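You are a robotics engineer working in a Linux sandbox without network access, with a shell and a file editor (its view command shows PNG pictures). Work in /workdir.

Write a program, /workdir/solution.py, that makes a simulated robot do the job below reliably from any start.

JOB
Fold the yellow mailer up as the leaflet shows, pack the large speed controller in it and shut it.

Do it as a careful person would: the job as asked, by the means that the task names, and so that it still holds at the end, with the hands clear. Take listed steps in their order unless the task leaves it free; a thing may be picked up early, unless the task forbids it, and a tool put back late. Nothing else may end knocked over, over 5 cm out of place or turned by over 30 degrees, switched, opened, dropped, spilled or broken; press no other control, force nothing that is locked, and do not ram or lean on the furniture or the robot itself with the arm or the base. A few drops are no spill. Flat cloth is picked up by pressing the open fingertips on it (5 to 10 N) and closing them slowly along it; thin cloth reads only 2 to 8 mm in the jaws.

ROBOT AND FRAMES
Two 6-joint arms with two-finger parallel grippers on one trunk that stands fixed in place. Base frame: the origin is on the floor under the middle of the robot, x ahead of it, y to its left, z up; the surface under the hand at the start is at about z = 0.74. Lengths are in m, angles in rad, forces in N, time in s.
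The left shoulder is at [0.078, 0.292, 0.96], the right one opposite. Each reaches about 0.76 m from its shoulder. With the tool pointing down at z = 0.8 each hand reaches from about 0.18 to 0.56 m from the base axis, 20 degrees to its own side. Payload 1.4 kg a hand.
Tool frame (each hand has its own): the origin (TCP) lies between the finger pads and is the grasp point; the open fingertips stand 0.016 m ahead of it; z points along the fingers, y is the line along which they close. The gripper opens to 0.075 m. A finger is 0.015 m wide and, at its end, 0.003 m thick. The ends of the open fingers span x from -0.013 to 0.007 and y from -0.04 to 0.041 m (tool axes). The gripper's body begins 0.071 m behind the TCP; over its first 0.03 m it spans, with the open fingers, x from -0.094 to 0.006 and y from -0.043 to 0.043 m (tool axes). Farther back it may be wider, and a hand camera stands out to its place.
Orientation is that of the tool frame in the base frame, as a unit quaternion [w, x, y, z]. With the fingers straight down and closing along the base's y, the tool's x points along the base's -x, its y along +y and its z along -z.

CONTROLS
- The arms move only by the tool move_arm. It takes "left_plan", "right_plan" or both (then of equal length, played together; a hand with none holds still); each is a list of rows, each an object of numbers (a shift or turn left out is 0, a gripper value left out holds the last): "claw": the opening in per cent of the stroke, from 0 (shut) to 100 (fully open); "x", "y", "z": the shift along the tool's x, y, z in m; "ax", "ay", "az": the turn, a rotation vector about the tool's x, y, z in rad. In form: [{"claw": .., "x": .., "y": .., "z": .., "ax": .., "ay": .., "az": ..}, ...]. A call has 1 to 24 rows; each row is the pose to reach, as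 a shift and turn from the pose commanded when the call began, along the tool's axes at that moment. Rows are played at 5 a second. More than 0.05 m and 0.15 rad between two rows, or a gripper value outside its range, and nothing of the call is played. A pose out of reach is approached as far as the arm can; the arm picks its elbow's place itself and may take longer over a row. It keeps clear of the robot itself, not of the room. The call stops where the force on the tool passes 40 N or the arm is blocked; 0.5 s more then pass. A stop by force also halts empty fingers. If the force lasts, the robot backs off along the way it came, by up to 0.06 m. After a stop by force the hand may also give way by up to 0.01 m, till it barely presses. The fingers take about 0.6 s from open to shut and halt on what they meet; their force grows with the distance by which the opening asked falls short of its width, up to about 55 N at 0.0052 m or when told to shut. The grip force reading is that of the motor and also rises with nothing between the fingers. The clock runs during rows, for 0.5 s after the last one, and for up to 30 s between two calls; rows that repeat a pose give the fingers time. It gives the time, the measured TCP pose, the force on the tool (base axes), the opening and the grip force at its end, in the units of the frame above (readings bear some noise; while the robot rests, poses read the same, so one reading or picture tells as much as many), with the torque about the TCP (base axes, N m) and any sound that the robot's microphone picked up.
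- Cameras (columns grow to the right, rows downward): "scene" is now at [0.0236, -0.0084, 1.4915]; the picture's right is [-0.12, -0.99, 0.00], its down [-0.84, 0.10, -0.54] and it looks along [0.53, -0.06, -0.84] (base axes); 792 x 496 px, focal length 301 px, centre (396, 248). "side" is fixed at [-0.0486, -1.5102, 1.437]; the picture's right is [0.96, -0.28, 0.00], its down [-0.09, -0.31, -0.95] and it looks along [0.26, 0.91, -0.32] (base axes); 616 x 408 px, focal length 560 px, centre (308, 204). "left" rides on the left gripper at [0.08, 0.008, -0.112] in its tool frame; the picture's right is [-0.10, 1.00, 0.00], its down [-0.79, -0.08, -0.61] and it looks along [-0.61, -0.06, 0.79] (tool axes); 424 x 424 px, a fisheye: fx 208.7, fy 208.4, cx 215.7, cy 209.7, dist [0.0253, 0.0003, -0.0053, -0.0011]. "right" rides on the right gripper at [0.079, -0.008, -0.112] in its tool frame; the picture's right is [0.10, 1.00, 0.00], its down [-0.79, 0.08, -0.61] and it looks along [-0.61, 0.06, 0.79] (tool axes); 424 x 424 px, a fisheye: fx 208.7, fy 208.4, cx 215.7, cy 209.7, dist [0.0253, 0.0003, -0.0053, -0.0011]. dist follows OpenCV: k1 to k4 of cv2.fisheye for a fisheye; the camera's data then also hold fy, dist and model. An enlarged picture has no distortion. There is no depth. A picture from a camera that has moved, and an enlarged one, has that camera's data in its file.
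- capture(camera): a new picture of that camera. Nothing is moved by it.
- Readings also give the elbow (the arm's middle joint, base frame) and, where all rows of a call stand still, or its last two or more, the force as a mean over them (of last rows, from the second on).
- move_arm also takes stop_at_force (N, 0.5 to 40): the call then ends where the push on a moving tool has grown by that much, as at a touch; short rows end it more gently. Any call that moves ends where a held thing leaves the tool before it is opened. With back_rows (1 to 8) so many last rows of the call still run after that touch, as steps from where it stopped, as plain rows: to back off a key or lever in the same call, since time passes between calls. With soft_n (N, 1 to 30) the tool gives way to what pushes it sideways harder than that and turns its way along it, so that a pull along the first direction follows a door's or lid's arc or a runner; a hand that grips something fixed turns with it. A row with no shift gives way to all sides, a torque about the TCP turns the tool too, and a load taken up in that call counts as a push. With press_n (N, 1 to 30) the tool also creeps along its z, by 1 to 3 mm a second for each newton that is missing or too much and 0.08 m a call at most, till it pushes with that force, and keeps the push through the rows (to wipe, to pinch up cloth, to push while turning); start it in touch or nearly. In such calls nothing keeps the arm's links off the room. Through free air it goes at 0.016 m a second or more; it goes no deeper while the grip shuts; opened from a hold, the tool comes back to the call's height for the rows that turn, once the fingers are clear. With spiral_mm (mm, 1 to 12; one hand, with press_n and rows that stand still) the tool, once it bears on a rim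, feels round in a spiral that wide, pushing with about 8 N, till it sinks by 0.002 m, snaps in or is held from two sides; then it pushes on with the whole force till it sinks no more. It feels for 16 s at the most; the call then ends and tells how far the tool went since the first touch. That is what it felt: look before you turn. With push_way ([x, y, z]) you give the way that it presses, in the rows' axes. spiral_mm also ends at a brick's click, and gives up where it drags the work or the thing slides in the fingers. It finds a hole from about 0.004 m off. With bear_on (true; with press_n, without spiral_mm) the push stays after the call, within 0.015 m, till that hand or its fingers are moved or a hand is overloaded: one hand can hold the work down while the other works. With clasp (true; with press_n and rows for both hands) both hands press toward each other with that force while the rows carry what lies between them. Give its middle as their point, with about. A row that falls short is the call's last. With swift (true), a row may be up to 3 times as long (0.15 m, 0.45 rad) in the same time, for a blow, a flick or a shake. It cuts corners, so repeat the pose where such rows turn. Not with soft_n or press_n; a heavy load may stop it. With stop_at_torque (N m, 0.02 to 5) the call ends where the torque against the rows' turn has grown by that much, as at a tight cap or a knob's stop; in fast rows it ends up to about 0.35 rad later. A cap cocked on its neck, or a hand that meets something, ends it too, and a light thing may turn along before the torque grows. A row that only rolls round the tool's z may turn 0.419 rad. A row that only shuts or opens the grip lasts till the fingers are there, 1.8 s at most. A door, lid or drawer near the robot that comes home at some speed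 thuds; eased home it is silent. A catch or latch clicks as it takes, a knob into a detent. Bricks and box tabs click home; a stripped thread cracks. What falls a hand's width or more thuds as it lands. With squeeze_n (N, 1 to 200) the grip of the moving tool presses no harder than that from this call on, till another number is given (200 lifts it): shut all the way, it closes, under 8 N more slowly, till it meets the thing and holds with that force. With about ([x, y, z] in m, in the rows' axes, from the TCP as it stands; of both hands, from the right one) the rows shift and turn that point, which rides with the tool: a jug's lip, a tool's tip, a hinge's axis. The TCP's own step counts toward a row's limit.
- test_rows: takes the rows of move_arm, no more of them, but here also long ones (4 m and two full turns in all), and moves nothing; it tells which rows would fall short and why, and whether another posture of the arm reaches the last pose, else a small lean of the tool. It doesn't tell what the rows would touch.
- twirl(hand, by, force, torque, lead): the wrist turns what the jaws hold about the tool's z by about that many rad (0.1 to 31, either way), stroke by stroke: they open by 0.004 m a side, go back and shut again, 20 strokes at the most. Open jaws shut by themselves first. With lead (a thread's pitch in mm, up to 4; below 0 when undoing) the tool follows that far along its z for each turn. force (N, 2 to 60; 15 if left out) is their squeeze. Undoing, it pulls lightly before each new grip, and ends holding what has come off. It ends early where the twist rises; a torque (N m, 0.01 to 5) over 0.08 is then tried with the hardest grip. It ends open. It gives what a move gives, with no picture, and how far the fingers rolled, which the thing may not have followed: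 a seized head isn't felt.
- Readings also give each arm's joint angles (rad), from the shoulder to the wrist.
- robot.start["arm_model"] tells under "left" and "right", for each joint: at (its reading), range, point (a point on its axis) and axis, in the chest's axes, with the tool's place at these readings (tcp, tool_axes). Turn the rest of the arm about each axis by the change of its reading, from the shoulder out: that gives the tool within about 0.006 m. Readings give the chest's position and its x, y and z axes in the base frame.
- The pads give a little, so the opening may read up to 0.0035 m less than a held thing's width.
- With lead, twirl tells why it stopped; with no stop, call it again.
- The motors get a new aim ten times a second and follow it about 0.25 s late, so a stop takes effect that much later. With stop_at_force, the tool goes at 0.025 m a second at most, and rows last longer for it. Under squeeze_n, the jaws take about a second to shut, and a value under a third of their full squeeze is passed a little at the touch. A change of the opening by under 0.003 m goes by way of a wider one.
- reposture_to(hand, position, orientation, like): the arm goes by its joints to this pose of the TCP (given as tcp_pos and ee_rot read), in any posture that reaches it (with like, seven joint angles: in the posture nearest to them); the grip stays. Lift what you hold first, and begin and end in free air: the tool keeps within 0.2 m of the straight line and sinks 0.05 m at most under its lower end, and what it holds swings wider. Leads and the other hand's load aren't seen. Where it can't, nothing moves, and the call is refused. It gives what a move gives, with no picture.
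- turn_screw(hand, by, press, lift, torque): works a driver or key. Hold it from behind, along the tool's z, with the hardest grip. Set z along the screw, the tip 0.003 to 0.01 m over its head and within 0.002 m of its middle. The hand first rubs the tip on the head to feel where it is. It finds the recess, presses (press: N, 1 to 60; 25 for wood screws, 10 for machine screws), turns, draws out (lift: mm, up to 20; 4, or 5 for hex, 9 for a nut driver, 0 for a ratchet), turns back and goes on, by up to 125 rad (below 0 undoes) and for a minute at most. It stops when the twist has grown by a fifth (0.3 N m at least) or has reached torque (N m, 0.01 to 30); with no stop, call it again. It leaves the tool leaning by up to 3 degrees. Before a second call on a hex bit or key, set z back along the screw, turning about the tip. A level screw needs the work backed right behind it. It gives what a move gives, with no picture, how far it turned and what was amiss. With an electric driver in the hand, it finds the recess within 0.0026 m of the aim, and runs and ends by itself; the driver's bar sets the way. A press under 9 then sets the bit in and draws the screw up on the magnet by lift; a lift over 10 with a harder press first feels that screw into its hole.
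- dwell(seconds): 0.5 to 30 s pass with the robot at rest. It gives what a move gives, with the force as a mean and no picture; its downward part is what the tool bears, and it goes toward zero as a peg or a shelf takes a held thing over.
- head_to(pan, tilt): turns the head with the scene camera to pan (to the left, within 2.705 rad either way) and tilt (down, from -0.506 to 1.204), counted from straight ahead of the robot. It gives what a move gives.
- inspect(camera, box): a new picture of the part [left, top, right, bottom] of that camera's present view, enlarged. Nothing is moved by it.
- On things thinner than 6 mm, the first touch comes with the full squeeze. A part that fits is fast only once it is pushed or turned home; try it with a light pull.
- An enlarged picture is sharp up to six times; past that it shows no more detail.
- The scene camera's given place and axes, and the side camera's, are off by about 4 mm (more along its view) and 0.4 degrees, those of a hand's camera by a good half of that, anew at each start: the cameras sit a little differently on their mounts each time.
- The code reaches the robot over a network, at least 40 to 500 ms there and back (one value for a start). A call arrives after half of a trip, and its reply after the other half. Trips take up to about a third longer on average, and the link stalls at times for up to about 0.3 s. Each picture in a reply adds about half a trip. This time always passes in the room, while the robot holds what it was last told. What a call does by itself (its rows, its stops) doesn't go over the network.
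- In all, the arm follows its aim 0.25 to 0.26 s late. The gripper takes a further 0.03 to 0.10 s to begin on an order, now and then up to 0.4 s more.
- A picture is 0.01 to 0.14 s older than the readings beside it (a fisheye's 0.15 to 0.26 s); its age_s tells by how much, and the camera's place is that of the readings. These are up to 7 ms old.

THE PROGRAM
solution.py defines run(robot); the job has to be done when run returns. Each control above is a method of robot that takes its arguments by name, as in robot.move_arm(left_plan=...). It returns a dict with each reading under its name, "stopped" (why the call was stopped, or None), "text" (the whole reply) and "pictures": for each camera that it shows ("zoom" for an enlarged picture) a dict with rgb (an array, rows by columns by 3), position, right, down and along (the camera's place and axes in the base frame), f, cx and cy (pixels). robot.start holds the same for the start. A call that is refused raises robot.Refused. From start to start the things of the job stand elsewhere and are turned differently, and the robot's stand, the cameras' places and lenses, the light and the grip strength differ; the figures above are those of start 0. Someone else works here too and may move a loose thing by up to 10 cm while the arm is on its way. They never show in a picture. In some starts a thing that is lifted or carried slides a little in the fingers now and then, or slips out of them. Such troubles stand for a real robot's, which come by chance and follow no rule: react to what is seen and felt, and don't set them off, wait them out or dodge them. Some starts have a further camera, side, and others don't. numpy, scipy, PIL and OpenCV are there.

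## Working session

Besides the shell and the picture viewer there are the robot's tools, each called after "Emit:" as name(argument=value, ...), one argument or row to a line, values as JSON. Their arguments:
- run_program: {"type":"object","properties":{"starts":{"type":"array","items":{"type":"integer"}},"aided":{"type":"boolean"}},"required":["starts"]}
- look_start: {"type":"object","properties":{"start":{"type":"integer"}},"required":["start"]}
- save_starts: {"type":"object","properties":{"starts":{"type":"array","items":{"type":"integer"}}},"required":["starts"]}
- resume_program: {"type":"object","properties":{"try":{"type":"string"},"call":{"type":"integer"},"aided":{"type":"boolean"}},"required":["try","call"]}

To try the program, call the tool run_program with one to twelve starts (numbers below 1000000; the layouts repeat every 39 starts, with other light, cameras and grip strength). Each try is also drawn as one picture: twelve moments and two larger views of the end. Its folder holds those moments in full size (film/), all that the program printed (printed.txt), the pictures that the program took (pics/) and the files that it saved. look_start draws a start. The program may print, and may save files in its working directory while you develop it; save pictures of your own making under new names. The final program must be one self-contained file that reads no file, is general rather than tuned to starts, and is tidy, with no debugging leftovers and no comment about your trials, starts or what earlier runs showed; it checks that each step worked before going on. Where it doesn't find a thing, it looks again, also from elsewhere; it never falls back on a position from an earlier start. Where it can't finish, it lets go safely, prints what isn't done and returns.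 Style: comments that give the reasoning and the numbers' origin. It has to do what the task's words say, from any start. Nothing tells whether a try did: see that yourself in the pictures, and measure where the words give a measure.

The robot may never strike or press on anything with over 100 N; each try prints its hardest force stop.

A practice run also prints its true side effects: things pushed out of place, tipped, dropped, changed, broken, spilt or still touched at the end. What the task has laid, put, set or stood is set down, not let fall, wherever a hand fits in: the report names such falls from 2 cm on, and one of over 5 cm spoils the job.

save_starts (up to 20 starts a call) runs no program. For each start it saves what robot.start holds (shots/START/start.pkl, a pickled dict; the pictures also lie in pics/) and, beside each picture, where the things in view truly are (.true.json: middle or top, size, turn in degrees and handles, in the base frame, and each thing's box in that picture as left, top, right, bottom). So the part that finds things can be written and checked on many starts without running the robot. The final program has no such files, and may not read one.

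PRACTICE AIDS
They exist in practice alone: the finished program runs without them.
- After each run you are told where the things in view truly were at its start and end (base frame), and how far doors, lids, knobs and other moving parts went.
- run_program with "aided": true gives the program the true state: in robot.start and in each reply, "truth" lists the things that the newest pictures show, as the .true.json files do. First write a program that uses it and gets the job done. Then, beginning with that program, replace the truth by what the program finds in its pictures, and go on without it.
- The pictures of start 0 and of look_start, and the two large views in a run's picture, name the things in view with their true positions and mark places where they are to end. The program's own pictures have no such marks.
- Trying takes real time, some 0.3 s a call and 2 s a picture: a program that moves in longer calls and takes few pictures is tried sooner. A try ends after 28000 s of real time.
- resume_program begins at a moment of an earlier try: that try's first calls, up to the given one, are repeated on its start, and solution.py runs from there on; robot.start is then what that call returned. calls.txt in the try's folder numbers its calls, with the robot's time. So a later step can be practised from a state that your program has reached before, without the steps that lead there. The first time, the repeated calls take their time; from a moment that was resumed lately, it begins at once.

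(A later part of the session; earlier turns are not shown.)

```bash
cd /workdir; cat src/10_core.py
```

```text
"""Fold the yellow roll-end mailer, pack the speed controller in it and shut it."""
import cv2
import numpy as np
from scipy.ndimage import gaussian_filter1d
from scipy.optimize import least_squares
from scipy.spatial.transform import Rotation

MM = 1e-3
TABLE = 0.74            # height of the table top, from the robot's description
HANDS = ("left", "right")
X, Y, Z = np.eye(3)


class Failed(Exception):
    """A step that could not be done; the text says which."""


# ---------------------------------------------------------------- geometry

def unit(v):
    v = np.asarray(v, float)
    return v / (np.linalg.norm(v, axis=-1, keepdims=True) + 1e-12)


def skew(a):
    return np.array([[0, -a[2], a[1]], [a[2], 0, -a[0]], [-a[1], a[0], 0]])


def rot(vector):
    """Rotation matrix of a rotation vector."""
    return cv2.Rodrigues(np.asarray(vector, float))[0]


def rotvec(matrix):
    return Rotation.from_matrix(matrix).as_rotvec()


def turn(axis, degrees):
    return rot(np.asarray(axis) * np.radians(degrees))


def from_quaternion(q):
    return Rotation.from_quat([q[1], q[2], q[3], q[0]]).as_matrix()


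def wrap(degrees):
    return (degrees + 180) % 360 - 180


# ---------------------------------------------------------------- one arm

JOINTS = [0, 1, 3, 4, 5, 6]             # the third of the seven readings is a dummy
TIP = np.array([0, 0, 16 * MM])         # the fingertips' end in the tool frame
# Joint servo stiffness (N m/rad): the wrist is much softer than the rest.
STIFFNESS = np.array([80., 80, 80, 10, 10, 10])
# How far (rad) a joint trails its command through friction, going up and going down, and
# how much more per N m that it bears.  Typical readings; each arm refines them from its own.
TRAIL = np.array([[6.5, 6, 2, 17, 19, 13], [6.5, 10, 9, 16, 18, 14]]) * MM
TRAIL_PER_LOAD = np.array([0, 2.3, 2.3, 0, 0, 0]) * MM
WRIST_LAG = np.array([0, 0, 0, 0.4, 0.4, 0.4])  # rows by which a joint lags behind the others
# Typical difference between a joint and its motor's reading: sag per N m of weight,
# wind-up per rad of trail, and play (rad).  Calibration adds what differs from these.
SAG = np.array([0, 1, 1, 15, 15, 15]) * MM
WIND_UP = -np.array([0.1, 0.08, 0.05, 0.15, 0.15, 0.15])
PLAY = -np.array([2.3, 0, 0, 1, 1.5, 2.5]) * MM
PLAY_TRAIL = np.array([2.5, 2.5, 2.5, 5, 5, 5]) * MM
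MIN_ELBOW = 0.55        # the elbow is straight at 0.24 rad, and the arm erratic near there


def winding(trail):
    """The trail that counts for wind-up: in the wrist, only a fifth of what exceeds friction."""
    return trail - np.repeat([0, 0.8], 3) * (trail - np.clip(trail, -0.03, 0.03))


class Arm:
    """Kinematics of one arm and a learnt correction from its readings to its true pose.

    Poses are those of the fingertips' end.  "Joints" without more said are free of
    wind-up and play: what the motors would read if they pushed neither way.
    """

    def __init__(self, start, name):
        self.name = name
        model = start["arm_model"][name]
        axes, origin = np.array(start["chest axes"]).T, np.array(start["chest position"])
        self.q0 = np.array(model["at"])[JOINTS]
        self.limits = np.array(model["range"])[JOINTS] + [0.07, -0.07]  # room for the lead
        self.limits[2, 0] = MIN_ELBOW
        self.points = np.array(model["point"])[JOINTS] @ axes.T + origin
        self.axes = unit(np.array(model["axis"])[JOINTS] @ axes.T)
        self.R0 = rot(rotvec(axes @ np.array(model["tool_axes"]).T))
        self.p0 = axes @ np.array(model["tcp"]) + origin + self.R0 @ TIP
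        camera = Picture(start["pictures"][name])
        self.mount = self.R0.T @ (camera.p - self.p0), self.R0.T @ camera.R
        self.reading = self.q0.copy()
        self.command = self.q0.copy()
        self.trail = TRAIL.copy()
        self.claw = 100.0
        self.width = start[name + "_width"]
        self.force = np.zeros(3)
        self.sightings = []
        self.errors = np.zeros(self.error_terms(self.q0, np.zeros(6))[2].shape[1])
        self.goal = Goal(*self.pose())

    def chain(self, q):
        """Nominal tip pose, Jacobian and joint places at the joint angles q."""
        R, t = np.eye(3), np.zeros(3)
        axes, points = np.empty((6, 3)), np.empty((6, 3))
        for i in range(6):
            axes[i], points[i] = R @ self.axes[i], R @ self.points[i] + t
            R = R @ rot(self.axes[i] * (q[i] - self.q0[i]))
            t = points[i] - R @ self.points[i]
        p = R @ self.p0 + t
        return p, R @ self.R0, np.vstack([np.cross(axes, p - points).T, axes.T]), points

    @staticmethod
    def weight(p, R, J, at):
        """The torque (N m) of the arm's weight on each joint, from what chain gives."""
        masses = ((1.5, (at[1] + at[2]) / 2), (1.0, (at[2] + at[3]) / 2), (0.45, at[4]),
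                  (0.4, at[5]), (0.7, p + R @ [-0.044, 0, -0.105]))     # kg, rough guesses
        weight = np.zeros(6)
        for link, (mass, place) in enumerate(masses, start=2):
            moments = np.cross(place - at[:link], -9.81 * mass * Z)
            weight[:link] += np.sum(moments * J[3:, :link].T, axis=1)
        return weight

    def lead(self, q, way, push):
        """How far the command must lie from q to overcome friction this way and to push."""
        p, R, J, at = self.chain(q)
        load = J[:3].T @ push / STIFFNESS
        # The robot counts as blocked when some 0.14 m or 0.45 rad off its command.
        load /= max(1, np.linalg.norm(J[:3] @ load) / 0.105, np.linalg.norm(J[3:] @ load) / 0.33)
        borne = np.abs(load * STIFFNESS - self.weight(p, R, J, at))
        return load + way * (np.where(way > 0, *self.trail) + TRAIL_PER_LOAD * borne)

    def error_terms(self, q, trail):
        """The expected pose at readings q, and how each unknown error would shift it.

        Columns are scaled to the size that each error may have: the camera's mount (six
        columns, which move the camera alone), the joints' zeros, the arm's foot, the two
        long links, and the joints' sag, wind-up and play.
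        """
        p, R, J, at = self.chain(q)
        weight = self.weight(p, R, J, at)
        play, trail = np.tanh(trail / PLAY_TRAIL), winding(trail)
        shift = J @ (SAG * weight + WIND_UP * trail + PLAY * play)
        nil = np.zeros((3, 3))
        terms = np.hstack([
            np.block([[R * 2.2 * MM, skew(R @ self.mount[0]) @ R * 0.004], [nil, R * 0.004]]),
            J * [0.015, 0.015, 0.015, 0.04, 0.04, 0.04],
            np.block([[np.eye(3) * 0.01, -skew(p - at[0]) * 0.01], [nil, np.eye(3) * 0.01]]),
            np.vstack([np.diff(at[1:4], axis=0).T * 0.005, nil[:, :2]]),
            J * weight * SAG * 0.5, J * trail * 0.05, J * play * PLAY * 0.5])
        return p + shift[:3], rot(shift[3:]) @ R, terms, J

    def true_pose(self, q, trail=np.zeros(6)):
        p, R, terms, J = self.error_terms(q, trail)
        shift = terms[:, 6:] @ self.errors[6:]
        return p + shift[:3], rot(shift[3:]) @ R, J

    def pose(self):
        """Where the fingertips are now."""
        return self.true_pose(self.reading, self.command - self.reading)[:2]

    def camera_pose(self):
        p, R, terms, _ = self.error_terms(self.reading, self.command - self.reading)
        shift = terms @ self.errors
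        R = rot(shift[3:]) @ R
        return p + shift[:3] + R @ self.mount[0], R @ self.mount[1]

    def slack(self, trail):
        """By how much the joints differ from their readings at this trail."""
        return ((WIND_UP + 0.05 * self.errors[-12:-6]) * winding(trail)
                + PLAY * (1 + 0.5 * self.errors[-6:]) * np.tanh(trail / PLAY_TRAIL))

    def joints(self):
        return self.reading + self.slack(self.command - self.reading)

    def learn(self, camera_p, camera_R):
        """Refine the errors with one measured pose of the hand's camera (ridge regression)."""
        p, R, terms, _ = self.error_terms(self.reading, self.command - self.reading)
        seen_R = camera_R @ self.mount[1].T
        miss = np.r_[camera_p - seen_R @ self.mount[0] - p, rotvec(seen_R @ R.T)]
        scale = 1 / np.repeat([0.6 * MM, 0.003], 3)     # scatter that the model leaves
        self.sightings.append((terms * scale[:, None], miss * scale))
        A, b = (np.concatenate(part) for part in zip(*self.sightings))
        self.errors = np.linalg.solve(A.T @ A + np.eye(A.shape[1]), A.T @ b)

    def solve(self, p, R, seed):
        """Joints that truly put the tips at (p, R), or None where there are none."""
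        q = np.array(seed)
        for _ in range(30):
            now_p, now_R, J = self.true_pose(q)
            miss = np.r_[p - now_p, rotvec(R @ now_R.T)]
            step = np.linalg.solve(J.T @ J + 1e-6 * np.eye(6), J.T @ miss)
            q += step * min(1, 0.4 / (np.abs(step).max() + 1e-12))
            if np.abs(miss).max() < 5e-4:
                inside = np.all(q > self.limits[:, 0]) and np.all(q < self.limits[:, 1])
                return q if inside else None
            q[2] = max(q[2], 0.35)
        return None


class Goal:
    """A pose for the fingertips, with the claw's opening (%) and a force (N) to exert."""

    def __init__(self, p, R, claw=None, push=(0, 0, 0)):
        self.p, self.R, self.claw, self.push = np.array(p, float), R, claw, np.array(push, float)

    def but(self, shift=(0, 0, 0), **changes):
        fields = dict(p=self.p + shift, R=self.R, claw=self.claw, push=self.push)
        return Goal(**{**fields, **changes})

    def toward(self, other, part):
        return Goal(self.p + part * (other.p - self.p),
                    rot(part * rotvec(other.R @ self.R.T)) @ self.R, other.claw,
                    self.push + part * (other.push - self.push))


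# ---------------------------------------------------------------- both arms in motion

class Motion:
    """Plays paths of the fingertips, leading each joint by its friction."""

    def __init__(self, robot):
        self.robot = robot
        self.arms = {name: Arm(robot.start, name) for name in HANDS}
        self.options = {}

    def move(self, speed=60, free=False, **paths):
        """Take each named hand along straight lines through its goals, at speed mm/s.

        The paths of two hands have equally many goals and keep step.
        """
        paths = {h: [path] if isinstance(path, Goal) else path for h, path in paths.items()}
        last = {h: self.arms[h].goal for h in paths}
        seed = {h: self.arms[h].joints() for h in paths}
        tracks = {h: [] for h in paths}
        for goals in zip(*paths.values()):
            goals = dict(zip(paths, goals))
            # A turn counts as the way of a point 100 mm from the tips; rows last 0.2 s.
            rows = max(max(np.linalg.norm(g.p - last[h].p) / (0.2 * speed * MM),
                           np.linalg.norm(rotvec(g.R @ last[h].R.T)) / min(0.002 * speed, 0.12))
                       for h, g in goals.items())
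            rows = max(1, int(np.ceil(rows - 0.1)))
            for h, goal in goals.items():
                for row in range(1, rows + 1):
                    between = last[h].toward(goal, row / rows)
                    seed[h] = self.arms[h].solve(between.p, between.R, seed[h])
                    if seed[h] is None:
                        raise Failed(f"the {h} hand cannot reach {between.p.round(3).tolist()}")
                    tracks[h].append((seed[h], between))
            last = goals
        self.follow(tracks, free)

    def swing(self, **goals):
        """Take hands through free air to their goals, joint by joint."""
        ends = {h: self.arms[h].solve(g.p, g.R, self.arms[h].joints()) for h, g in goals.items()}
        for h, end in ends.items():
            if end is None:
                raise Failed(f"the {h} hand cannot reach {goals[h].p.round(3).tolist()}")
        now = {h: self.arms[h].joints() for h in goals}
        rows = 3 + int(max(np.linalg.norm(ends[h] - now[h]) for h in goals) / 0.16)
        parts = (1 - np.cos(np.pi * np.arange(1, rows + 1) / rows)) / 2
        self.follow({h: [(now[h] + part * (ends[h] - now[h]), goals[h]) for part in parts]
                     for h in goals}, free=True)

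    def settle(self, *hands, within=1.2):
        """Repeat the last goals till the tips are within so many mm of them."""
        for _ in range(3):
            arms = [self.arms[h] for h in hands]
            off = {a.name: a.goal for a in arms
                   if np.linalg.norm(a.pose()[0] - a.goal.p) > within * MM}
            if off:
                self.move(free=True, **off)

    def follow(self, tracks, free):
        """Turn joint tracks into commands that allow for friction and force, and play them.

        Where a track ends in free air, what it misses by corrects the arm's idea of friction.
        """
        plans, last_ways = {}, {}
        for h, track in tracks.items():
            arm = self.arms[h]
            # A first row takes up the slack; the last step is eased out and then held.
            track = [(arm.joints(), arm.goal.but(claw=track[0][1].claw))] + track
            track.insert(-1, (0.25 * track[-2][0] + 0.75 * track[-1][0], track[-1][1]))
            rates = np.gradient([q for q, _ in track], axis=0)
            ways = np.clip(rates / 0.0005, -1, 1)
            rates[[0, -1]] = 0
            plans[h] = []
            for (q, goal), way, rate in zip(track, ways, rates):
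                lead = arm.lead(q, way, goal.push)
                plans[h].append((q + lead - arm.slack(lead) + WRIST_LAG * rate, goal.claw))
            plans[h].append(plans[h][-1])
            arm.goal, last_ways[h] = track[-1][1], ways[-1]
        count = len(next(iter(plans.values())))
        for part in np.array_split(np.arange(count), -(-count // 24)):
            self.play({h: [plan[i] for i in part] for h, plan in plans.items()})
        for h, way in last_ways.items() if free else ():
            short = np.clip((tracks[h][-1][0] - self.arms[h].joints()) * way, -0.008, 0.008)
            self.arms[h].trail += 0.4 * short * [way == 1, way == -1]

    def play(self, plans, **options):
        """One call of move_arm with rows given as (commanded joints, claw)."""
        calls = {}
        for h, plan in plans.items():
            arm = self.arms[h]
            p0, R0 = arm.chain(arm.command)[:2]
            calls[h + "_plan"] = rows = []
            for q, claw in plan:
                p, R = arm.chain(q)[:2]
                step = np.r_[R0.T @ (p - R @ TIP - p0) + TIP, rotvec(R0.T @ R)]
                rows.append(dict(zip(("x", "y", "z", "ax", "ay", "az"), map(float, step))))
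                if claw is not None and claw != arm.claw:
                    rows[-1]["claw"] = arm.claw = float(claw)
                # Swift rows may turn by over 0.15 rad, which a change of lead can need.
                if np.linalg.norm(rotvec(arm.chain(arm.command)[1].T @ R)) > 0.145 or \
                        np.linalg.norm(arm.chain(arm.command)[0] - p) > 0.045:
                    options["swift"] = True
                arm.command = q
        reply = self.robot.move_arm(**calls, **options, **self.options)
        self.options = {}
        self.read(reply)
        if reply["stopped"] or "out of reach" in reply["text"]:
            for h in plans:
                arm = self.arms[h]
                arm.command = arm.reading.copy()
                arm.goal = Goal(*arm.pose())
            raise Failed(reply["stopped"] or "a hand fell short")

    def read(self, reply):
        for h, arm in self.arms.items():
            # The TCP's place is given ten times finer than the joint angles: use both.
            q = np.array(reply[h + "_joint angles"])[JOINTS]
            p, R, J, _ = arm.chain(q)
            miss = np.array(reply[h + "_tcp_pos"]) + R @ TIP - p
            arm.reading = q + J[:3].T @ np.linalg.solve(J[:3] @ J[:3].T + 0.01 * np.eye(3), miss)
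            arm.width = reply[h + "_width"]
            arm.force = np.array(reply[h + "_contact_force"])
```

```bash
cd /workdir; cat src/40_job.py src/30_mailer.py dev/dev.py exp/p1.py
```

```text
# ---------------------------------------------------------------- the job

DOWN = np.diag([-1.0, 1, -1])       # fingers straight down, closing along the base's y
STROKE = 75.0                       # mm between the fully open fingers
SIDE = {"left": -1, "right": 1}     # the sign of the mailer's x on each hand's side


class Job(Motion):
    def __init__(self, robot):
        super().__init__(robot)
        self.scene = Picture(robot.start["pictures"]["scene"])
        self.scene_error = np.zeros(6)
        self.place = None

    def look(self, points, margin=6):
        """An enlarged scene picture that holds these base-frame points."""
        pixels = self.scene.project(points)
        low = np.clip(pixels.min(axis=0) - margin, 0, self.scene.size - 20)
        high = np.clip(pixels.max(axis=0) + margin, low + 20, self.scene.size)
        reply = self.robot.inspect(camera="scene", box=[int(v) for v in (*low, *high)])
        picture = Picture(reply["pictures"]["zoom"])
        picture.nudge(self.scene_error)
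        return picture

    def hand_picture(self, hand):
        picture = Picture(self.robot.capture(camera=hand)["pictures"][hand])
        picture.p, picture.R = self.arms[hand].camera_pose()
        return picture

    def park(self, *hands):
        self.swing(**{h: Goal([0.25, -0.38 * SIDE[h], 0.98], DOWN, 0) for h in hands or HANDS})

    def find_blank(self):
        self.scene = Picture(self.robot.capture(camera="scene")["pictures"]["scene"])
        share, place = search_blank(self.scene)
        picture = self.look(place.to_base(RIM_POINTS), 12)
        p, R = picture.p, picture.R
        self.place, share2 = fit_blank(picture, place, (30, 15, 6, 3), free_camera=True)
        self.scene_error = np.r_[picture.p - p, rotvec(picture.R @ R.T)]
        log("blank", share, share2, vars(self.place)["origin"], self.place.yaw, self.scene_error*1000)

    def calibrate(self):
        views = [(0, 60, 130, 0, 0, 20), (30, 20, 110, 35, 0, 70), (-20, 80, 90, 10, -20, 0),
                 (60, 0, 90, 40, 10, 30), (0, 30, 80, 0, 10, 90), (80, 60, 90, 20, -25, 50),
                 (20, 60, 80, 30, 0, -20), (0, 20, 70, 10, 0, 40)]
        for h in HANDS:
            s, arm = SIDE[h], self.arms[h]
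            for i, (out, ahead, up, roll, pitch, yaw) in enumerate(views):
                goal = Goal(self.place.origin + np.array([ahead, -s * out, up]) * MM,
                            turn(X, s * roll) @ turn(Y, pitch) @ turn(Z, s * yaw) @ DOWN)
                if arm.solve(goal.p, goal.R, arm.joints()) is None:
                    continue
                self.swing(**{h: goal})
                self.sight(h, first=i < 2)
            self.park(h)

    def sight(self, h, first=False):
        arm = self.arms[h]
        picture = self.hand_picture(h)
        p, R = picture.p, picture.R
        tip = R.T @ (arm.pose()[0] - p)
        count = fit_camera(picture, self.place, (25, 14, 7, 3, 3) if first else (10, 5, 3, 3))
        log("sight", h, count, "tip miss", (picture.p + picture.R @ tip - arm.pose()[0]) * 1000)
        if count > 100:
            arm.learn(picture.p, picture.R)

    def at(self, p, R, claw=None, push=(0, 0, 0), finger=None):
        """A goal given in the mailer's frame.

        With finger, p is not between the fingertips but on the one that lies that way.
        """
        if finger is not None:
            p = p - R[:, 1] * np.sign(R[:, 1] @ finger) * STROKE * claw / 200
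        return Goal(self.place.to_base(p), self.place.R @ R, claw, self.place.R @ push)

    def press(self, force, above=45, within=5, **goals):
        """Set hands down from above, gently, and then bear down with force."""
        self.swing(**{h: g.but(Z * above * MM) for h, g in goals.items()})
        self.move(70, True, **{h: g.but(Z * 6 * MM) for h, g in goals.items()})
        self.settle(*goals, within=within)
        self.move(15, **{h: [g, g.but(push=-Z * force / 2), g.but(push=-Z * force)]
                         for h, g in goals.items()})

    def lift(self, *hands, by=50, claw=None):
        """Ease off, then rise."""
        goals = {h: self.arms[h].goal.but(claw=claw) for h in hands}
        self.move(70, **{h: [g.but(push=g.push * part) for part in (0.6, 0.3, 0.1, 0)]
                         + [g.but(Z * by * MM, push=(0, 0, 0))] for h, g in goals.items()})


def hand(camera, lean=(0, 0)):
    """A hand's axes in the mailer's frame.

    It points down with its camera toward the bearing `camera` (degrees from the mailer's x);
    then its body leans by lean degrees toward x and y.
    """
    return rot(np.radians([-lean[1], lean[0], 0])) @ turn(Z, camera) @ np.diag([1.0, -1, -1])


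# ---------------------------------------------------------------- the folding mailer

def panel_table():
    """Each panel's parent, its direction and hinge distance from the middle, and its shape."""
    def both_x(half):
        return half + [(-x, y) for x, y in half[::-1]]

    def both_y(half):
        return half + [(x, -y) for x, y in half[::-1]]
    panels = {
        "floor": (None, Y, 0, both_x([(83.3, -51.5), (83.3, 51.5)])),
        "front": ("floor", -Y, 51.5, both_x([(5.3, -95), (10.7, -104.4), (80, -104.4),
                                             (80, -51.5)])),
        "back": ("floor", Y, 51.5, both_x([(80, 51.5), (80, 104.4)])),
        "lid": ("back", Y, 104.4, both_x([(72.2, 104.4), (72.2, 204)])),
        "flap": ("lid", Y, 204, both_x([(67.3, 204), *HALF_OUTLINE[-5:]]))}
    ear = [(80, 55), (123.2, 55), (126.9, 58.7), (126.9, 86.9), (102.5, 100.8), (80, 102.8)]
    for side, s in (("left", -1), ("right", 1)):
        for name, parent, hinge, shape in (
                ("front ear", "front", 80, [(x, -y) for x, y in ear[::-1]]),
                ("back ear", "back", 80, ear),
                ("outer", "floor", 83.3, both_y([(83.3, -51.5), (89, -52.9), (136.3, -52.9)])),
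                ("top", side + " outer", 136.3, both_y([(136.3, -48.6), (143.1, -48.6)])),
                ("inner", side + " top", 143.1, both_y([(143.1, -48.6), (193.7, -45.7)])),
                ("wing", "lid", 72.2, HALF_OUTLINE[-15:-6])):
            panels[f"{side} {name}"] = parent, s * X, hinge, [(s * x, y) for x, y in shape[::s]]
    return panels


PANELS = panel_table()


def panel_frames(angles):
    """For each panel the (R, t) that takes its flat points to where the folds put them."""
    frames = {}
    for name, (parent, out, hinge, _) in PANELS.items():
        R, t = frames.get(parent, (np.eye(3), np.zeros(3)))
        fold, pivot = turn(np.cross(out, Z), angles.get(name, 0)), out * hinge + Z * CARD / 2
        frames[name] = R @ fold, t + R @ (pivot - fold @ pivot)
    return frames

# ================= development only
import pickle, json, os, time, traceback
np.set_printoptions(precision=1, suppress=True, linewidth=200)
_LOG=None;CKS={}
import lzma
def log(*a):
    global _LOG
    if _LOG is None: _LOG=open('log.txt','a')
    print(*[round(float(x),3) if isinstance(x,(float,np.floating)) else x for x in a],file=_LOG,flush=True)
SHORT={'front wall':'F','back wall':'B','lid':'lid','tuck flap':'flap'}
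for s_ in('left','right'):
    for a_,b_ in {'outer wall':'O','wall top':'T','inner wall':'I','front ear':'fe','back ear':'be','lid wing':'w'}.items(): SHORT[s_+' '+a_]=s_[0]+b_
class Spy:
    def __init__(s,robot,n=0):
        s.r=robot;s.start=robot.start;s.Refused=robot.Refused;s.n=n;s.truth=robot.start.get('truth');s.clock=0;s.last=None
    def __getattr__(s,name):
        f=getattr(s.r,name)
        def g(**k):
            r=f(**k);s.n+=1
            if r.get('truth'): s.truth=r['truth']
            s.clock=r.get('clock',s.clock)
            if name in('move_arm','dwell'):
                s.last=r
                ex=[l for l in r['text'].split('\n') if not l.startswith(('clock','left_','right_','chest','head','left joints','right joints'))]
                if ex: log('  !!',s.n,[e[:110] for e in ex if not e.startswith('stops so far')])
            return r
        return g
class Dev(Job):
    rec=None;options={}
    def __init__(s,robot):
        super().__init__(Spy(robot));s.rec=[]
    def save(s,name=None):
        d={k:v for k,v in vars(s).items() if k not in('robot','rec')}
        def plain(o):
            if type(o).__module__==Job.__module__: return ('__obj__',type(o).__name__,plain(vars(o)))
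            if isinstance(o,dict): return {k:plain(v) for k,v in o.items() if k!='rgb'}
            if isinstance(o,list): return [plain(v) for v in o]
            return o
        CKS[s.robot.n]=pickle.dumps(plain(d))
        if name: log('CHECKPOINT',name,'call',s.robot.n,'t',s.robot.clock)
    @classmethod
    def load(cls,robot,path):
        if isinstance(path,str): n,d=pickle.load(open('/workdir/runs/'+path,'rb'))
        else:
            import glob;n=path[1];d=pickle.loads(pickle.loads(lzma.decompress(open(glob.glob('/workdir/runs/%03d_*/cks.pkl'%path[0])[0],'rb').read()))[n])
        def back(o):
            if isinstance(o,tuple) and len(o)==3 and isinstance(o[0],str) and o[0]=='__obj__':
                x=object.__new__(globals()[o[1]]);vars(x).update(back(o[2]));return x
            if isinstance(o,dict): return {k:back(v) for k,v in o.items()}
            if isinstance(o,list): return [back(v) for v in o]
            return o
        s=object.__new__(cls);vars(s).update(back(d));s.robot=Spy(robot,n);s.rec=[]
        for a in s.arms.values():
            if a.trail[1,0]<0: a.trail=TRAIL.copy()
        return s
    def true(s):
        T={t['name']:t for t in s.robot.truth or []}
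        A={SHORT[n[14:]]:t['now'] for n,t in T.items() if 'now' in t and n[14:] in SHORT}
        return T,A
    def tplace(s):
        m=s.true()[0].get('yellow mailer')
        if m: s.place=Place(m['centre'][0]-.0015,m['centre'][1]+.0005,m['yaw'])
        s.save()
    def wait(s,t):
        s.read(s.robot.dwell(seconds=t))
    def tell(s,label='',only=None):
        s.save();T,A=s.true();m=T.get('yellow mailer');o=''
        if m and s.place: o='m%s %.0f t%s'%(np.round(s.place.to_mailer(m['centre'])).astype(int).tolist(),m['yaw']-s.place.yaw,m['tilt'])
        tips=' '.join('%s%s'%(h[0].upper(),np.round(s.place.to_mailer(a.pose()[0]),1).tolist())+'f%s'%np.round(a.force@s.place.R).astype(int).tolist()+('w%.0f'%(a.width*1000) if a.width>.002 else '') for h,a in s.arms.items() if a.pose()[0][2]<0.96)
        log(s.robot.n,label,tips.replace(', ',','),o.replace(', ',','),' '.join(f'{k}={v:.1f}' if abs(v)<5 else f'{k}={v:.0f}' for k,v in sorted(A.items()) if (abs(v)>2 if only is None else k in only)))
    def snap(s,label='',cams=('side','scene'),at=(0,20,40),rad=0.15):
        p=s.place.to_base(at);ims=[]
        for c in cams:
            if c in HANDS: im=s.robot.capture(camera=c)['pictures'][c]['rgb']
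            else:
                if c=='side' and not hasattr(s,'sidecam'): s.sidecam=Picture(s.robot.capture(camera='side')['pictures']['side'])
                cam=s.scene if c=='scene' else s.sidecam
                u,v=cam.project(p);r=rad*cam.focal[0]/((p-cam.p)@cam.R[:,2]);W,H=cam.size
                im=s.robot.inspect(camera=c,box=[int(max(0,u-r)),int(max(0,v-r*.66)),int(min(W,u+r)),int(min(H,v+r*.66))])['pictures']['zoom']['rgb']
            ims.append(cv2.resize(np.asarray(im),None,fx=400/im.shape[0],fy=400/im.shape[0],interpolation=cv2.INTER_AREA))
        im=np.ascontiguousarray((255*(np.hstack(ims)[...,::-1]/255.)**.75).astype('u1'));cv2.putText(im,f'{s.robot.n} {label}',(5,25),0,.9,(255,255,0),2)
        cv2.imwrite(f'snap_{s.robot.n:04d}.jpg',im);s.tell('snap '+str(label))
    def follow(s,tracks,*a,**k):
        before={h:s.arms[h].joints() for h in tracks}
        super().follow(tracks,*a,**k)
        for h,t in tracks.items():
            a=s.arms[h];s.rec.append(dict(h=h,n=s.robot.n,before=before[h],track=np.array([q for q,_ in t]),joints=a.joints(),reading=a.reading,command=a.command,force=a.force,push=a.goal.push,err=a.pose()[0]-a.goal.p))
        s.save()
def run(robot):
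    j=Dev.load(robot,RESUME) if RESUME else Dev(robot)
    try: experiment(j)
    except Exception as e: log('EXC',[(f.name,f.lineno) for f in traceback.extract_tb(e.__traceback__)[1:]],repr(e)[:200])
    open('cks.pkl','wb').write(lzma.compress(pickle.dumps(CKS),preset=1))
    pickle.dump(j.rec,open('rec.pkl','wb'))
RESUME=None
def pry(j,h,H,u,L,cam,sq=15,P=24,angs=(15,30),claw=100,side=(0,0)):
    H=np.array(H,float);u=np.array(u,float)
    hd=lambda l:turn(np.cross(u,Z),l)@hand(cam,side)
    M=H+u*(L+5-claw*.375)
    j.press(P,within=1.2,**{h:j.at(M+Z*3,hd(-3),claw)});j.tell('land %s'%M)
    j.options=dict(squeeze_n=sq)
    j.move(20,**{h:j.at(M+Z*3,hd(-3),40,push=(0,0,-P))});j.wait(1);j.tell()
    w=j.arms[h].width*1000;d=w-L
    for a in angs:
        c,s=np.cos(np.radians(a)),np.sin(np.radians(a))
        A=H-u*d+Z*3.5;B=H+u*L*c+Z*(1+L*s);lean=np.degrees(np.arctan2(B[2]-A[2],(B-A)@u))
        j.move(25,**{h:j.at((A+B)/2,hd(lean),push=(0,0,-P))});j.tell(a)
    j.lift(h,claw=100);j.tell('off')
def polar(c,r,a,off,u):
    a=np.radians(a);u=np.array(u,float)
    return np.array(c,float)+u*(r*np.cos(a)+off*np.sin(a))+Z*(r*np.sin(a)-off*np.cos(a))
def normal(a,u): return polar((0,0,0),0,a,-1,u)
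def lever(j,h,H,u,L,cam,rest,top=28,P=22,sq=15):
    H=np.array(H,float);u=np.array(u,float)
    c,s=np.cos(np.radians(rest)),np.sin(np.radians(rest))
    d=min(70-L*c-5*s,50);up=L*s
    def goal(lean,w,claw,P):
        R=turn(np.cross(u,Z),lean)@hand(cam)
        return j.at(polar(H-u*d+Z*4.5,w/2,lean,0,u),R,claw,(0,0,-P))
    def width(lean):
        l=np.radians(lean);return d*np.cos(l)+np.sqrt(max(L*L-(up+1.5+d*np.sin(l))**2,0))
    j.press(P,within=1.5,above=30+L*s,**{h:goal(-3,75,100,0)});j.tell('land d=%.0f'%d)
    if rest<48:
        j.options=dict(squeeze_n=sq)
        j.move(20,**{h:goal(-3,width(-3),10,P)});j.wait(.5);j.tell('w %.0f'%width(-3))
        j.move(25,**{h:[goal(l,width(l),10,P) for l in np.linspace(0,top,4)[1:]]});j.tell('w %.0f'%width(top))
    else:
        j.options=dict(squeeze_n=200)
        path=[(l,min(75,d*np.cos(np.radians(l))+L*np.cos(np.radians(a-l))+1.5)) for l,a in((0,60),(8,72),(16,85),(23,97),(30,110),(30,120))]
        path+=[(30,w) for w in np.linspace(path[-1][1],9,6)[1:]]
        for part in(path[:4],path[4:8],path[8:]): j.move(40,**{h:[goal(l,w,w/.75,P) for l,w in part]});j.tell()
        j.wait(3);j.snap('sq',('side',),at=H,rad=.1)
    w=j.arms[h].width*1000
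    j.move(60,**{h:[goal(top,x,x/.75,P/2) for x in np.linspace(w,75,4)[1:]]})
    j.lift(h,by=65);j.tell('off');j.tplace()
OTHER=dict(left='right',right='left')
def holder(j,h,f=(0,0,0),P=16): return j.at((SIDE[h]*20,-12,6),hand(270,(SIDE[h]*20,-20)),0,(-f[0],-f[1],-P))
def drag(j,h,x,y):
    j.press(8,above=70,**{h:holder(j,h,P=0)})
    d=np.array([x-j.place.x,y-j.place.y,0]);g=j.arms[h].goal
    j.move(30,**{h:[g.but(d*.2,push=g.push+unit(d)*4),g.but(d,push=g.push+unit(d)*4)]});j.lift(h,by=70);j.tplace();j.tell('dragged')
def poke(j,h,hinge,sy,r,z,R,F,steps,off=6,snap=True):
    s=SIDE[h];o=OTHER[h]
    def g(e,k=1,r=r,off=off):
        c,n=np.cos(np.radians(e)),np.sin(np.radians(e))
        d=np.array([s*c,-sy*n,0]);out=np.array([s*n,sy*c,0]);f=-out*k*F*np.interp(e,(0,18,60,110),(0,1,1,.6))
        return j.at(np.array([s*hinge[0],hinge[1],z])+r*d+off*out,R(e),0,f),holder(j,o,f)
    def go(sp,G): j.move(sp,**{h:[x[0] for x in G],o:[x[1] for x in G]})
    j.move(80,True,**{h:[g(0,0,r+35,off+10)[0],g(0,0,r,off+10)[0]]});j.tell('ready')
    for E in steps:
        go(40,[g(e) for e in E]);j.tell('%d lag%s'%(E[-1],(j.arms[h].pose()[0]-j.arms[h].goal.p)@j.place.R*1000))
    if snap: j.snap('in',('side',) if s>0 else (h,),at=(80,0,40),rad=.11)
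    j.wait(3)
    go(70,[g(e,0) for e in np.linspace(steps[-1][-1]-15,70,4)]+[g(60,0,r,40)]);j.tell('rest')
```

```bash
cd /workdir; tail -22 solution.py; cat tools/dry.py; cat tools/show.py tools/geom.py
```

```text
        c,n=np.cos(np.radians(e)),np.sin(np.radians(e))
        d=np.array([s*c,-sy*n,0]);out=np.array([s*n,sy*c,0]);f=-out*k*F*np.interp(e,(0,18,60,110),(0,1,1,.6))
        return j.at(np.array([s*hinge[0],hinge[1],z])+r*d+off*out,R(e),0,f),holder(j,o,f)
    def go(sp,G): j.move(sp,**{h:[x[0] for x in G],o:[x[1] for x in G]})
    j.move(80,True,**{h:[g(0,0,r+35,off+10)[0],g(0,0,r,off+10)[0]]});j.tell('ready')
    for E in steps:
        go(40,[g(e) for e in E]);j.tell('%d lag%s'%(E[-1],(j.arms[h].pose()[0]-j.arms[h].goal.p)@j.place.R*1000))
    if snap: j.snap('in',('side',) if s>0 else (h,),at=(80,0,40),rad=.11)
    j.wait(3)
    go(70,[g(e,0) for e in np.linspace(steps[-1][-1]-15,70,4)]+[g(60,0,r,40)]);j.tell('rest')
RESUME=(33,153)
def experiment(j):
    j.tplace()
    drag(j,'left',.385,.07)
    if j.robot.truth is None: j.place=Place(.385,.07,-89)
    j.press(16,above=70,left=holder(j,'left',P=0))
    R=lambda e:hand(270,(50,-15))
    j.swing(right=j.at((150,-70,70),R(0),0))
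    ST=((0,15,30),(45,60),(75,90),(105,120),(135,150))
    poke(j,'right',(80,-53),-1,36,17,R,2.4,ST)
    poke(j,'right',(80,53),1,36,17,R,2.4,ST)
    j.lift('left','right',by=70);j.park();j.snap('ears',at=(0,0,60),rad=.17)
# offline kinematic dry run of solution.py's experiment
import sys,pickle,re,glob
src=open('/workdir/solution.py').read();exec(src);exec(open('/workdir/tools/geom.py').read())
def log(*a): pass
class FakeRobot:
    start={};Refused=Exception
    def __getattr__(s,n): return lambda **k: {'text':''}
def clearances(j,qs,ws):
    out={};P={};Lk={}
    for h in HANDS:
        a=j.arms[h];p,R=a.chain(qs[h])[:2];P[h]=cloud(p,R,ws[h]);Lk[h]=links(a,qs[h])
    ll=cKDTree(Lk['left']).query(Lk['right'])[0].min()-105
    gl=min(cKDTree(Lk['left']).query(P['right'][::3])[0].min(),cKDTree(Lk['right']).query(P['left'][::3])[0].min())-55
    return min(ll,gl),min(deck(P[h]).min() for h in HANDS)-10
class Dry(Dev):
    def tell(s,*a,**k): pass
    def snap(s,*a,**k): pass
    def save(s,*a,**k): pass
    def read(s,*a): pass
    def tplace(s,*a): pass
    def find_blank(s,*a): pass
    def play(s,plans,**o):
        for i in range(len(next(iter(plans.values())))):
            for h in plans:
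                s.arms[h].command=plans[h][i][0]
                if plans[h][i][1] is not None: s.arms[h].claw=plans[h][i][1];s.arms[h].width=.00075*plans[h][i][1]
                if s.options.get('squeeze_n',200)<100: s.arms[h].width=.06
            if i%2==0: s.worst=np.minimum(s.worst,clearances(s,{h:s.arms[h].command for h in HANDS},{h:s.arms[h].width*1000 for h in HANDS}))
        s.options={}
    def follow(s,tracks,*a,**k):
        s.worst=np.array([999.,999]);Job.follow(s,tracks,False);gg=(999,);lim=9;lag=0;tb=999
        n=len(next(iter(tracks.values())))
        for i in list(range(0,n,2))+[n-1]:
            for h in tracks: s.arms[h].reading=tracks[h][i][0]
            P={h:cloud(*s.arms[h].true_pose(s.arms[h].reading)[:2],s.arms[h].width*1000) for h in HANDS}
            d,ix=cKDTree(P['left']).query(P['right'],distance_upper_bound=60);k=d.argmin()
            if d[k]<gg[0]: gg=(round(d[k]),str(gripper(s.arms['left'].width*1000)[1][ix[k]]),str(gripper(s.arms['right'].width*1000)[1][k]))
            for h in tracks:
                a=s.arms[h];lim=min(lim,np.abs(a.limits-a.reading[:,None]).min());tb=min(tb,P[h][gripper(a.width*1000)[0][:,2]<-30,2].min()-740)
        fr=[f for f in traceback.extract_stack() if f.filename=='<string>' and f.name not in('move','swing','follow','run','press','lift','settle')]
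        bad=s.worst.min()<5 or gg[0]<12 or lim<.08 or tb<8
        if bad or '-v' in sys.argv: print('BAD' if bad else 'ok ','keep %.0f deck %.0f table %.0f lim %.2f'%(*s.worst,tb,lim),gg if gg[0]<999 else '',src.split('\n')[fr[-1].lineno-1].strip()[:100])
if __name__=='__main__':
    j=Dry.load(FakeRobot(),RESUME or '009_start28/ck_placed.pkl')
    try: experiment(j);print('dry done')
    except Failed as e:
        fr=[f for f in traceback.extract_tb(e.__traceback__) if f.filename=='<string>' and f.name not in('move','swing','follow','press','lift')]
        print(e,src.split('\n')[fr[-1].lineno-1].strip()[:140])
import sys,glob,cv2,numpy as np,os
# usage: show.py [run-suffix] [first] [last] ; montage of snap_*.jpg
a=sys.argv[1:]
d=sorted(glob.glob('/workdir/runs/*'+(a[0] if a and a[0]!='.' else '')+'/'))[-1]
fs=sorted(glob.glob(d+'snap_*.jpg'))
if len(a)>1: fs=[f for f in fs if int(a[1])<=int(f[-8:-4])<=int(a[2])]
H=int(os.environ.get('H',270));W=int(os.environ.get('W',1260))
ims=[cv2.imread(f) for f in fs] or [np.zeros((400,10,3),'u1')];ims=[cv2.resize(i,None,fx=H/i.shape[0],fy=H/i.shape[0],interpolation=cv2.INTER_AREA)[:H,:W] for i in ims]
rows=[[]]
for i in ims:
    if sum(k.shape[1] for k in rows[-1])+i.shape[1]>W: rows.append([])
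    rows[-1].append(i)
rows=[np.hstack(r) for r in rows];w=max(r.shape[1] for r in rows)
cv2.imwrite('/workdir/view/a.png',np.vstack([np.pad(r,((0,0),(0,w-r.shape[1]),(0,0))) for r in rows]));print(d,len(fs))
from scipy.spatial import cKDTree
def _box(x,y,z,st=6):
    P=np.array(np.meshgrid(*[np.linspace(a,b,max(2,int((b-a)/st)+1)) for a,b in(x,y,z)])).reshape(3,-1).T
    return P[np.any((P==[x[0],y[0],z[0]])|(P==[x[1],y[1],z[1]]),1)]
_G={}
def gripper(w):
    w=int(round(w))
    if w not in _G:
        f=[]
        for u in list(np.arange(0,30,2.))+list(np.arange(30,78,4.)):
            h=np.interp(u,[0,3,27,63,75],[1.5,3,7.7,23,23]);x0=np.interp(u,[0,75],[-5,-94]) if 0 else np.interp(u,[0,20,35,50,62,75],[-5,-24,-39,-58,-78,-94])
            for s in(-1,1):
                for x in np.linspace(x0,6,max(3,int((6-x0)/4))):
                    for y in(0,h): f.append((x,s*(w/2+y),-u))
        r=40+23*w/75
        a=np.radians(np.arange(0,360,15))
        parts=dict(finger=np.array(f),rack=_box((-94,6),(-r,r),(-103,-78)),motor=np.array([(-44+28*np.cos(t),28*np.sin(t),-z) for t in a for z in range(103,150,7)]),
          cam=np.vstack([_box((68,100),(-20,20),(-152,-120)),[(x,0,-125-(x+16)*.1) for x in range(-16,70,5)]]))
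        _G[w]=np.vstack(list(parts.values())),np.concatenate([[k]*len(v) for k,v in parts.items()])
    return _G[w]
def links(arm,q):
    at=arm.chain(q)[3]*1000;t=np.linspace(0,1,10,endpoint=False)[:,None]
    return np.vstack([at[i]+t*(at[i+1]-at[i]) for i in range(2,5)]+[at[5:]])
def cloud(p,R,w): return gripper(w)[0]@R.T+p*1000
def deck(P): return np.linalg.norm(np.maximum(0,np.c_[P[:,0]-150,P[:,2]-893,810-P[:,2]]),axis=1)
```

```bash
cd /workdir; cat src/20_vision.py; cat exp/e3b.py; ls runs | tail -8; ls runs/034*; ls view
```

```text
# ---------------------------------------------------------------- pictures

class Picture:
    """A picture with its camera: place p, axes R (columns right, down, along) and lens."""

    def __init__(self, data):
        self.rgb = np.asarray(data["rgb"], np.float32)
        self.p = np.array(data["position"], float)
        self.R = rot(rotvec(np.column_stack([data["right"], data["down"], data["along"]])))
        self.focal = np.array([data["f"], data.get("fy", data["f"])])
        self.centre = np.array([data["cx"], data["cy"]]) - 0.5     # pixel centres are whole
        self.dist = data["dist"] if data.get("model") == "fisheye" else None
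        self.size = np.array(self.rgb.shape[1::-1])

    def project(self, points, nudge=None):
        """Pixels of base-frame points; nudge shifts and turns the camera first."""
        p, R = (self.p, self.R) if nudge is None else (self.p + nudge[:3], rot(nudge[3:]) @ self.R)
        local = (np.asarray(points) - p) @ R
        across, depth = local[..., :2], local[..., 2:]
        if self.dist is None:
            return self.centre + self.focal * across / np.maximum(depth, 1e-3)
        radius = np.linalg.norm(across, axis=-1, keepdims=True) + 1e-12
        angle = np.arctan2(radius, depth)
        bent = angle * np.polyval([*self.dist[::-1], 1], np.minimum(angle, 1.4) ** 2)
        return self.centre + self.focal * across * bent / radius

    def on_plane(self, pixels, height):
        """Where the rays of a pinhole picture's pixels meet a level plane."""
        flat = (np.asarray(pixels, float) - self.centre) / self.focal
        rays = np.concatenate([flat, np.ones_like(flat[..., :1])], axis=-1) @ self.R.T
        return self.p + rays * (height - self.p[2]) / rays[..., 2:]

    def sample(self, pixels, image=None):
        """Colours at a grid of pixels; black outside the picture."""
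        return cv2.remap(self.rgb if image is None else image, pixels.astype(np.float32), None,
                         cv2.INTER_LINEAR)

    def nudge(self, nudge):
        self.p, self.R = self.p + nudge[:3], rot(nudge[3:]) @ self.R


def is_yellow(rgb):
    """Card is far poorer in blue than the beige table, under any of the room's lights."""
    r, g, b = np.moveaxis(rgb, -1, 0)
    return (g - b > 0.33 * r) & (g > 0.55 * r) & (g < 1.02 * r) & (r > 35)


# ---------------------------------------------------------------- the flat blank

# The mailer's frame: origin on the table under the middle of its floor, x toward its right
# wall, y toward the lid, z up; in mm.  Half of the outline, measured on an enlarged picture.
CARD = 3.0
HALF_OUTLINE = [
    (0, -93.7), (5.3, -95), (9.3, -99), (10.7, -104.4), (80, -104.4), (80, -102.8),
    (102.5, -100.8), (126.9, -86.9), (126.9, -58.7), (123.2, -55), (80, -55), (80, -51.5),
    (83.3, -51.5), (89, -52.9), (136.3, -52.9), (136.3, -48.6), (143.1, -48.6), (193.7, -45.7),
    (193.7, -10.5), (196.2, -8.5), (196.2, 8.5), (193.7, 10.5), (193.7, 45.7), (143.1, 48.6),
    (136.3, 48.6), (136.3, 52.9), (89, 52.9), (83.3, 51.5), (80, 51.5), (80, 55), (123.2, 55),
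    (126.9, 58.7), (126.9, 86.9), (102.5, 100.8), (80, 102.8), (80, 104.4), (72.4, 104.4),
    (72.4, 108), (80, 109), (87, 112.3), (94, 117.6), (101.5, 125.8), (109.3, 136.9),
    (115.8, 149.3), (115.8, 182.5), (72.4, 198), (72.4, 204.3), (67.3, 204.3), (67.3, 229.5),
    (65.5, 238), (60.7, 245.3), (53.8, 249.9), (45.2, 251.5)]
OUTLINE = np.array(HALF_OUTLINE + [(-x, y) for x, y in HALF_OUTLINE[:0:-1]], np.float32)


class Place:
    """Where the mailer's floor lies on the table: base-frame x, y (m) and turn (degrees)."""

    def __init__(self, x, y, yaw):
        self.x, self.y, self.yaw = x, y, yaw
        self.origin, self.R = np.array([x, y, TABLE]), turn(Z, yaw)

    def to_base(self, points):
        return np.asarray(points) * MM @ self.R.T + self.origin

    def to_mailer(self, points):
        return (np.asarray(points) - self.origin) @ self.R / MM


def outline_samples():
    """Points on the flat blank's upper edge that border on open table, and their normals."""
    points, normals = [], []
    for a, b in zip(OUTLINE, np.roll(OUTLINE, -1, axis=0)):
        length, along = np.linalg.norm(b - a), unit(b - a)
        out = np.array([along[1], -along[0]])
        for s in np.linspace(2.5, length - 2.5, int(length / 3)) if length > 6 else ():
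            p = a + s * along
            on_tab = abs(p[0]) > 190 and abs(p[1]) < 13
            if not on_tab and all(cv2.pointPolygonTest(OUTLINE, tuple(p + out * d), False) < 0
                                  for d in (1, 3, 6, 9)):
                points.append([*p, CARD])
                normals.append([*out, 0])
    return np.array(points), np.array(normals)


RIM_POINTS, RIM_NORMALS = outline_samples()


def top_view(picture, cell, height=TABLE):
    """The table seen from above: rows run along the base's x, columns along its y."""
    xs, ys = np.arange(-0.1, 1.0, cell), np.arange(-0.7, 0.8, cell)
    grid = np.stack([*np.meshgrid(xs, ys, indexing="ij"), np.full((len(xs), len(ys)), height)], -1)
    return picture.sample(picture.project(grid)), grid


def search_blank(picture):
    """Best match of the blank's outline with the yellow on the table, and its share."""
    cell, half = 5, 60
    view, grid = top_view(picture, cell * MM)
    yellow = is_yellow(view).astype(np.float32)
    best = (-1, None)
    for yaw in range(-180, 180, 3):
        shape = np.zeros((2 * half + 1,) * 2, np.uint8)
        corners = OUTLINE @ turn(Z, yaw)[:2, :2].T / cell + half
        cv2.fillPoly(shape, [np.round(corners[:, ::-1] * 16).astype(np.int32)], 1, shift=4)
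        # Yellow counts for a match inside the outline, and against it just outside.
        pattern = 2 * shape.astype(np.float32) - cv2.dilate(shape, np.ones((9, 9), np.uint8))
        _, score, _, (col, row) = cv2.minMaxLoc(cv2.matchTemplate(yellow, pattern, cv2.TM_CCORR))
        if score / shape.sum() > best[0]:
            best = score / shape.sum(), Place(*grid[row + half, col + half, :2], yaw)
    return best


def find_rim(picture, place, reach):
    """Look across the expected outline, reach pixels each way, for yellow giving way to table.

    Gives which samples were found, their pixels and the directions looked along.
    """
    pixels = picture.project(place.to_base(RIM_POINTS))
    along = picture.project(place.to_base(RIM_POINTS + 0.1 * np.cross(Z, RIM_NORMALS))) - pixels
    out = unit(np.column_stack([-along[:, 1], along[:, 0]]))
    steps = np.arange(-reach - 4, reach + 4.1, 0.5)
    r, g, b = np.moveaxis(picture.sample(pixels[:, None] + steps[:, None] * out[:, None]), -1, 0)
    beige = (r[:, -1] > 60) & (g[:, -1] - b[:, -1] < 0.3 * r[:, -1])
    if beige.sum() < 10:
        return np.zeros(len(pixels), bool), pixels, out
    # This mix of green and blue is nil on the table and on anything dark.
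    yellow = g - np.median(g[beige, -1] / (b[beige, -1] + 1)) * b
    share = yellow / (r + 8)
    drop = -gaussian_filter1d(yellow, 2, axis=1, order=1)
    fits = ((np.roll(share, 7, 1) > 0.22) & (np.roll(share, -7, 1) < 0.15)
            & (np.roll(r, -7, 1) > 0.5 * np.roll(r, 7, 1)))
    at = 8 + (drop * fits)[:, 8:-8].argmax(axis=1)
    rows = np.arange(len(at))
    before, peak, after = (drop[rows, at + i] for i in (-1, 0, 1))
    found = fits[rows, at] & (peak > 1.5) & (peak >= before) & (peak >= after)
    fine = np.clip(0.5 * (before - after) / (before - 2 * peak + after - 1e-9), -1, 1)
    return found, pixels + (steps[at] + 0.5 * fine)[:, None] * out, out


def fit_camera(picture, place, reaches):
    """Correct a hand camera's pose from the flat blank; gives how many samples agree."""
    points = place.to_base(RIM_POINTS)
    for reach in reaches:
        found, pixels, out = find_rim(picture, place, reach)

        def misses(nudge):
            off = np.sum((picture.project(points, nudge) - pixels) * out, axis=1)[found]
            return np.r_[off, nudge * reach * [5, 5, 5, 1, 1, 1]]
        fit = least_squares(misses, np.zeros(6), loss="cauchy", f_scale=reach / 8)
        picture.nudge(fit.x)
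    return int(np.sum(np.abs(fit.fun[:-6]) < 0.7))


def fit_blank(picture, place, reaches, free_camera=False):
    """Refine the flat blank's place in a scene picture; gives it and the share that agrees.

    With free_camera, the blank's known size and shape also correct the camera's pose, within
    its stated error of 4 mm and 0.4 degrees.
    """
    doubt = np.repeat([5 * MM, 0.007], 3) * free_camera
    given = picture.p, picture.R
    x = np.r_[place.x, place.y, place.yaw, np.zeros(6)]
    for reach in reaches:
        found, pixels, out = find_rim(picture, place, reach)
        picture.p, picture.R = given

        def misses(x):
            seen = picture.project(Place(*x[:3]).to_base(RIM_POINTS), x[3:] * doubt)
            return np.r_[np.sum((seen - pixels) * out, axis=1)[found], np.tile(x[3:] * 0.1, 25)]
        fit = least_squares(misses, x, loss="cauchy", f_scale=max(reach / 8, 0.5), x_scale="jac")
        x, place = fit.x, Place(*fit.x[:3])
        picture.nudge(x[3:] * doubt)
    return place, np.sum(np.abs(fit.fun[:-150]) < 1) / len(found)
    j.press(14,right=j.at((20,-5,6),hand(270,(20,-10)),0),above=70)
    H=(-48,51.5,1.5);RB=lambda a:hand(270,(-45,np.interp(a,(20,70),(-20,0))))
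    def back(a,f=1): return j.at(polar(H,163,a,5,Y),RB(a),0,f*normal(a,Y))
    j.swing(left=j.at((-135,215,70),RB(0),0));j.move(left=[j.at((-100,215,25),RB(0),0)]);j.tell()
    for A in((15,30,45),(60,75,90)):
        j.move(60,left=[back(a) for a in A]);j.snap(A[-1],('side',),at=(0,50,80),rad=.2)
    j.move(60,left=[back(a,0) for a in (75,60,45,35)]);j.lift('right',by=80);j.tell();j.tplace()
    j.press(20,right=j.at((172,0,5),hand(270,(10,-6)),0),above=70);j.save('back1')
    def back(a,f=1): return j.at(polar((np.interp(a,(60,100),(-95,-62)),51.5,1.5),112,a,5,Y),RB(90),0,f*normal(a,Y))
    for A in((35,50,65,80,95),(110,125,140),(150,160),(165,170)):
        j.move(60,left=[back(a,1) for a in A]);j.tell(A[-1])
    j.snap('back170',('side',),at=(0,0,30),rad=.2);j.wait(5)
    j.move(60,left=[back(a,0) for a in range(155,79,-15)]+[j.at((-160,80,130),RB(90),0)]);j.lift('right');j.tell('rest')
    j.park();j.snap('walls',at=(0,0,60),rad=.22);j.save('walls')
027_start28
028_start28
029_start28
030_start28
031_start28
032_start28
033_start28
034_start28
calls.txt
cks.pkl
film
film.png
log.txt
pics
printed.txt
rec.pkl
solution.py
a.png
b.png
c.png
```

```bash
cd /workdir; cat runs/034*/log.txt; tail -8 runs/034*/calls.txt | cut -c1-200; H=380 python3 tools/show.py 033_start28 150 160
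```

```text
  !! 156 ["left hand out of reach, approached as far as the arm can: row 5 (row 5: the arm would meet the robot's body; s"]
EXC [('experiment', 826), ('drag', 807), ('press', 651), ('move', 254), ('follow', 753), ('follow', 299), ('play', 330)] Failed('a hand fell short')
149 337.5 s move_arm
150 340.3 s move_arm
151 344.1 s move_arm
152 344.2 s inspect
153 344.3 s inspect
154 348.3 s move_arm
155 350.7 s move_arm
156 352.3 s move_arm
/workdir/runs/033_start28/ 1
```

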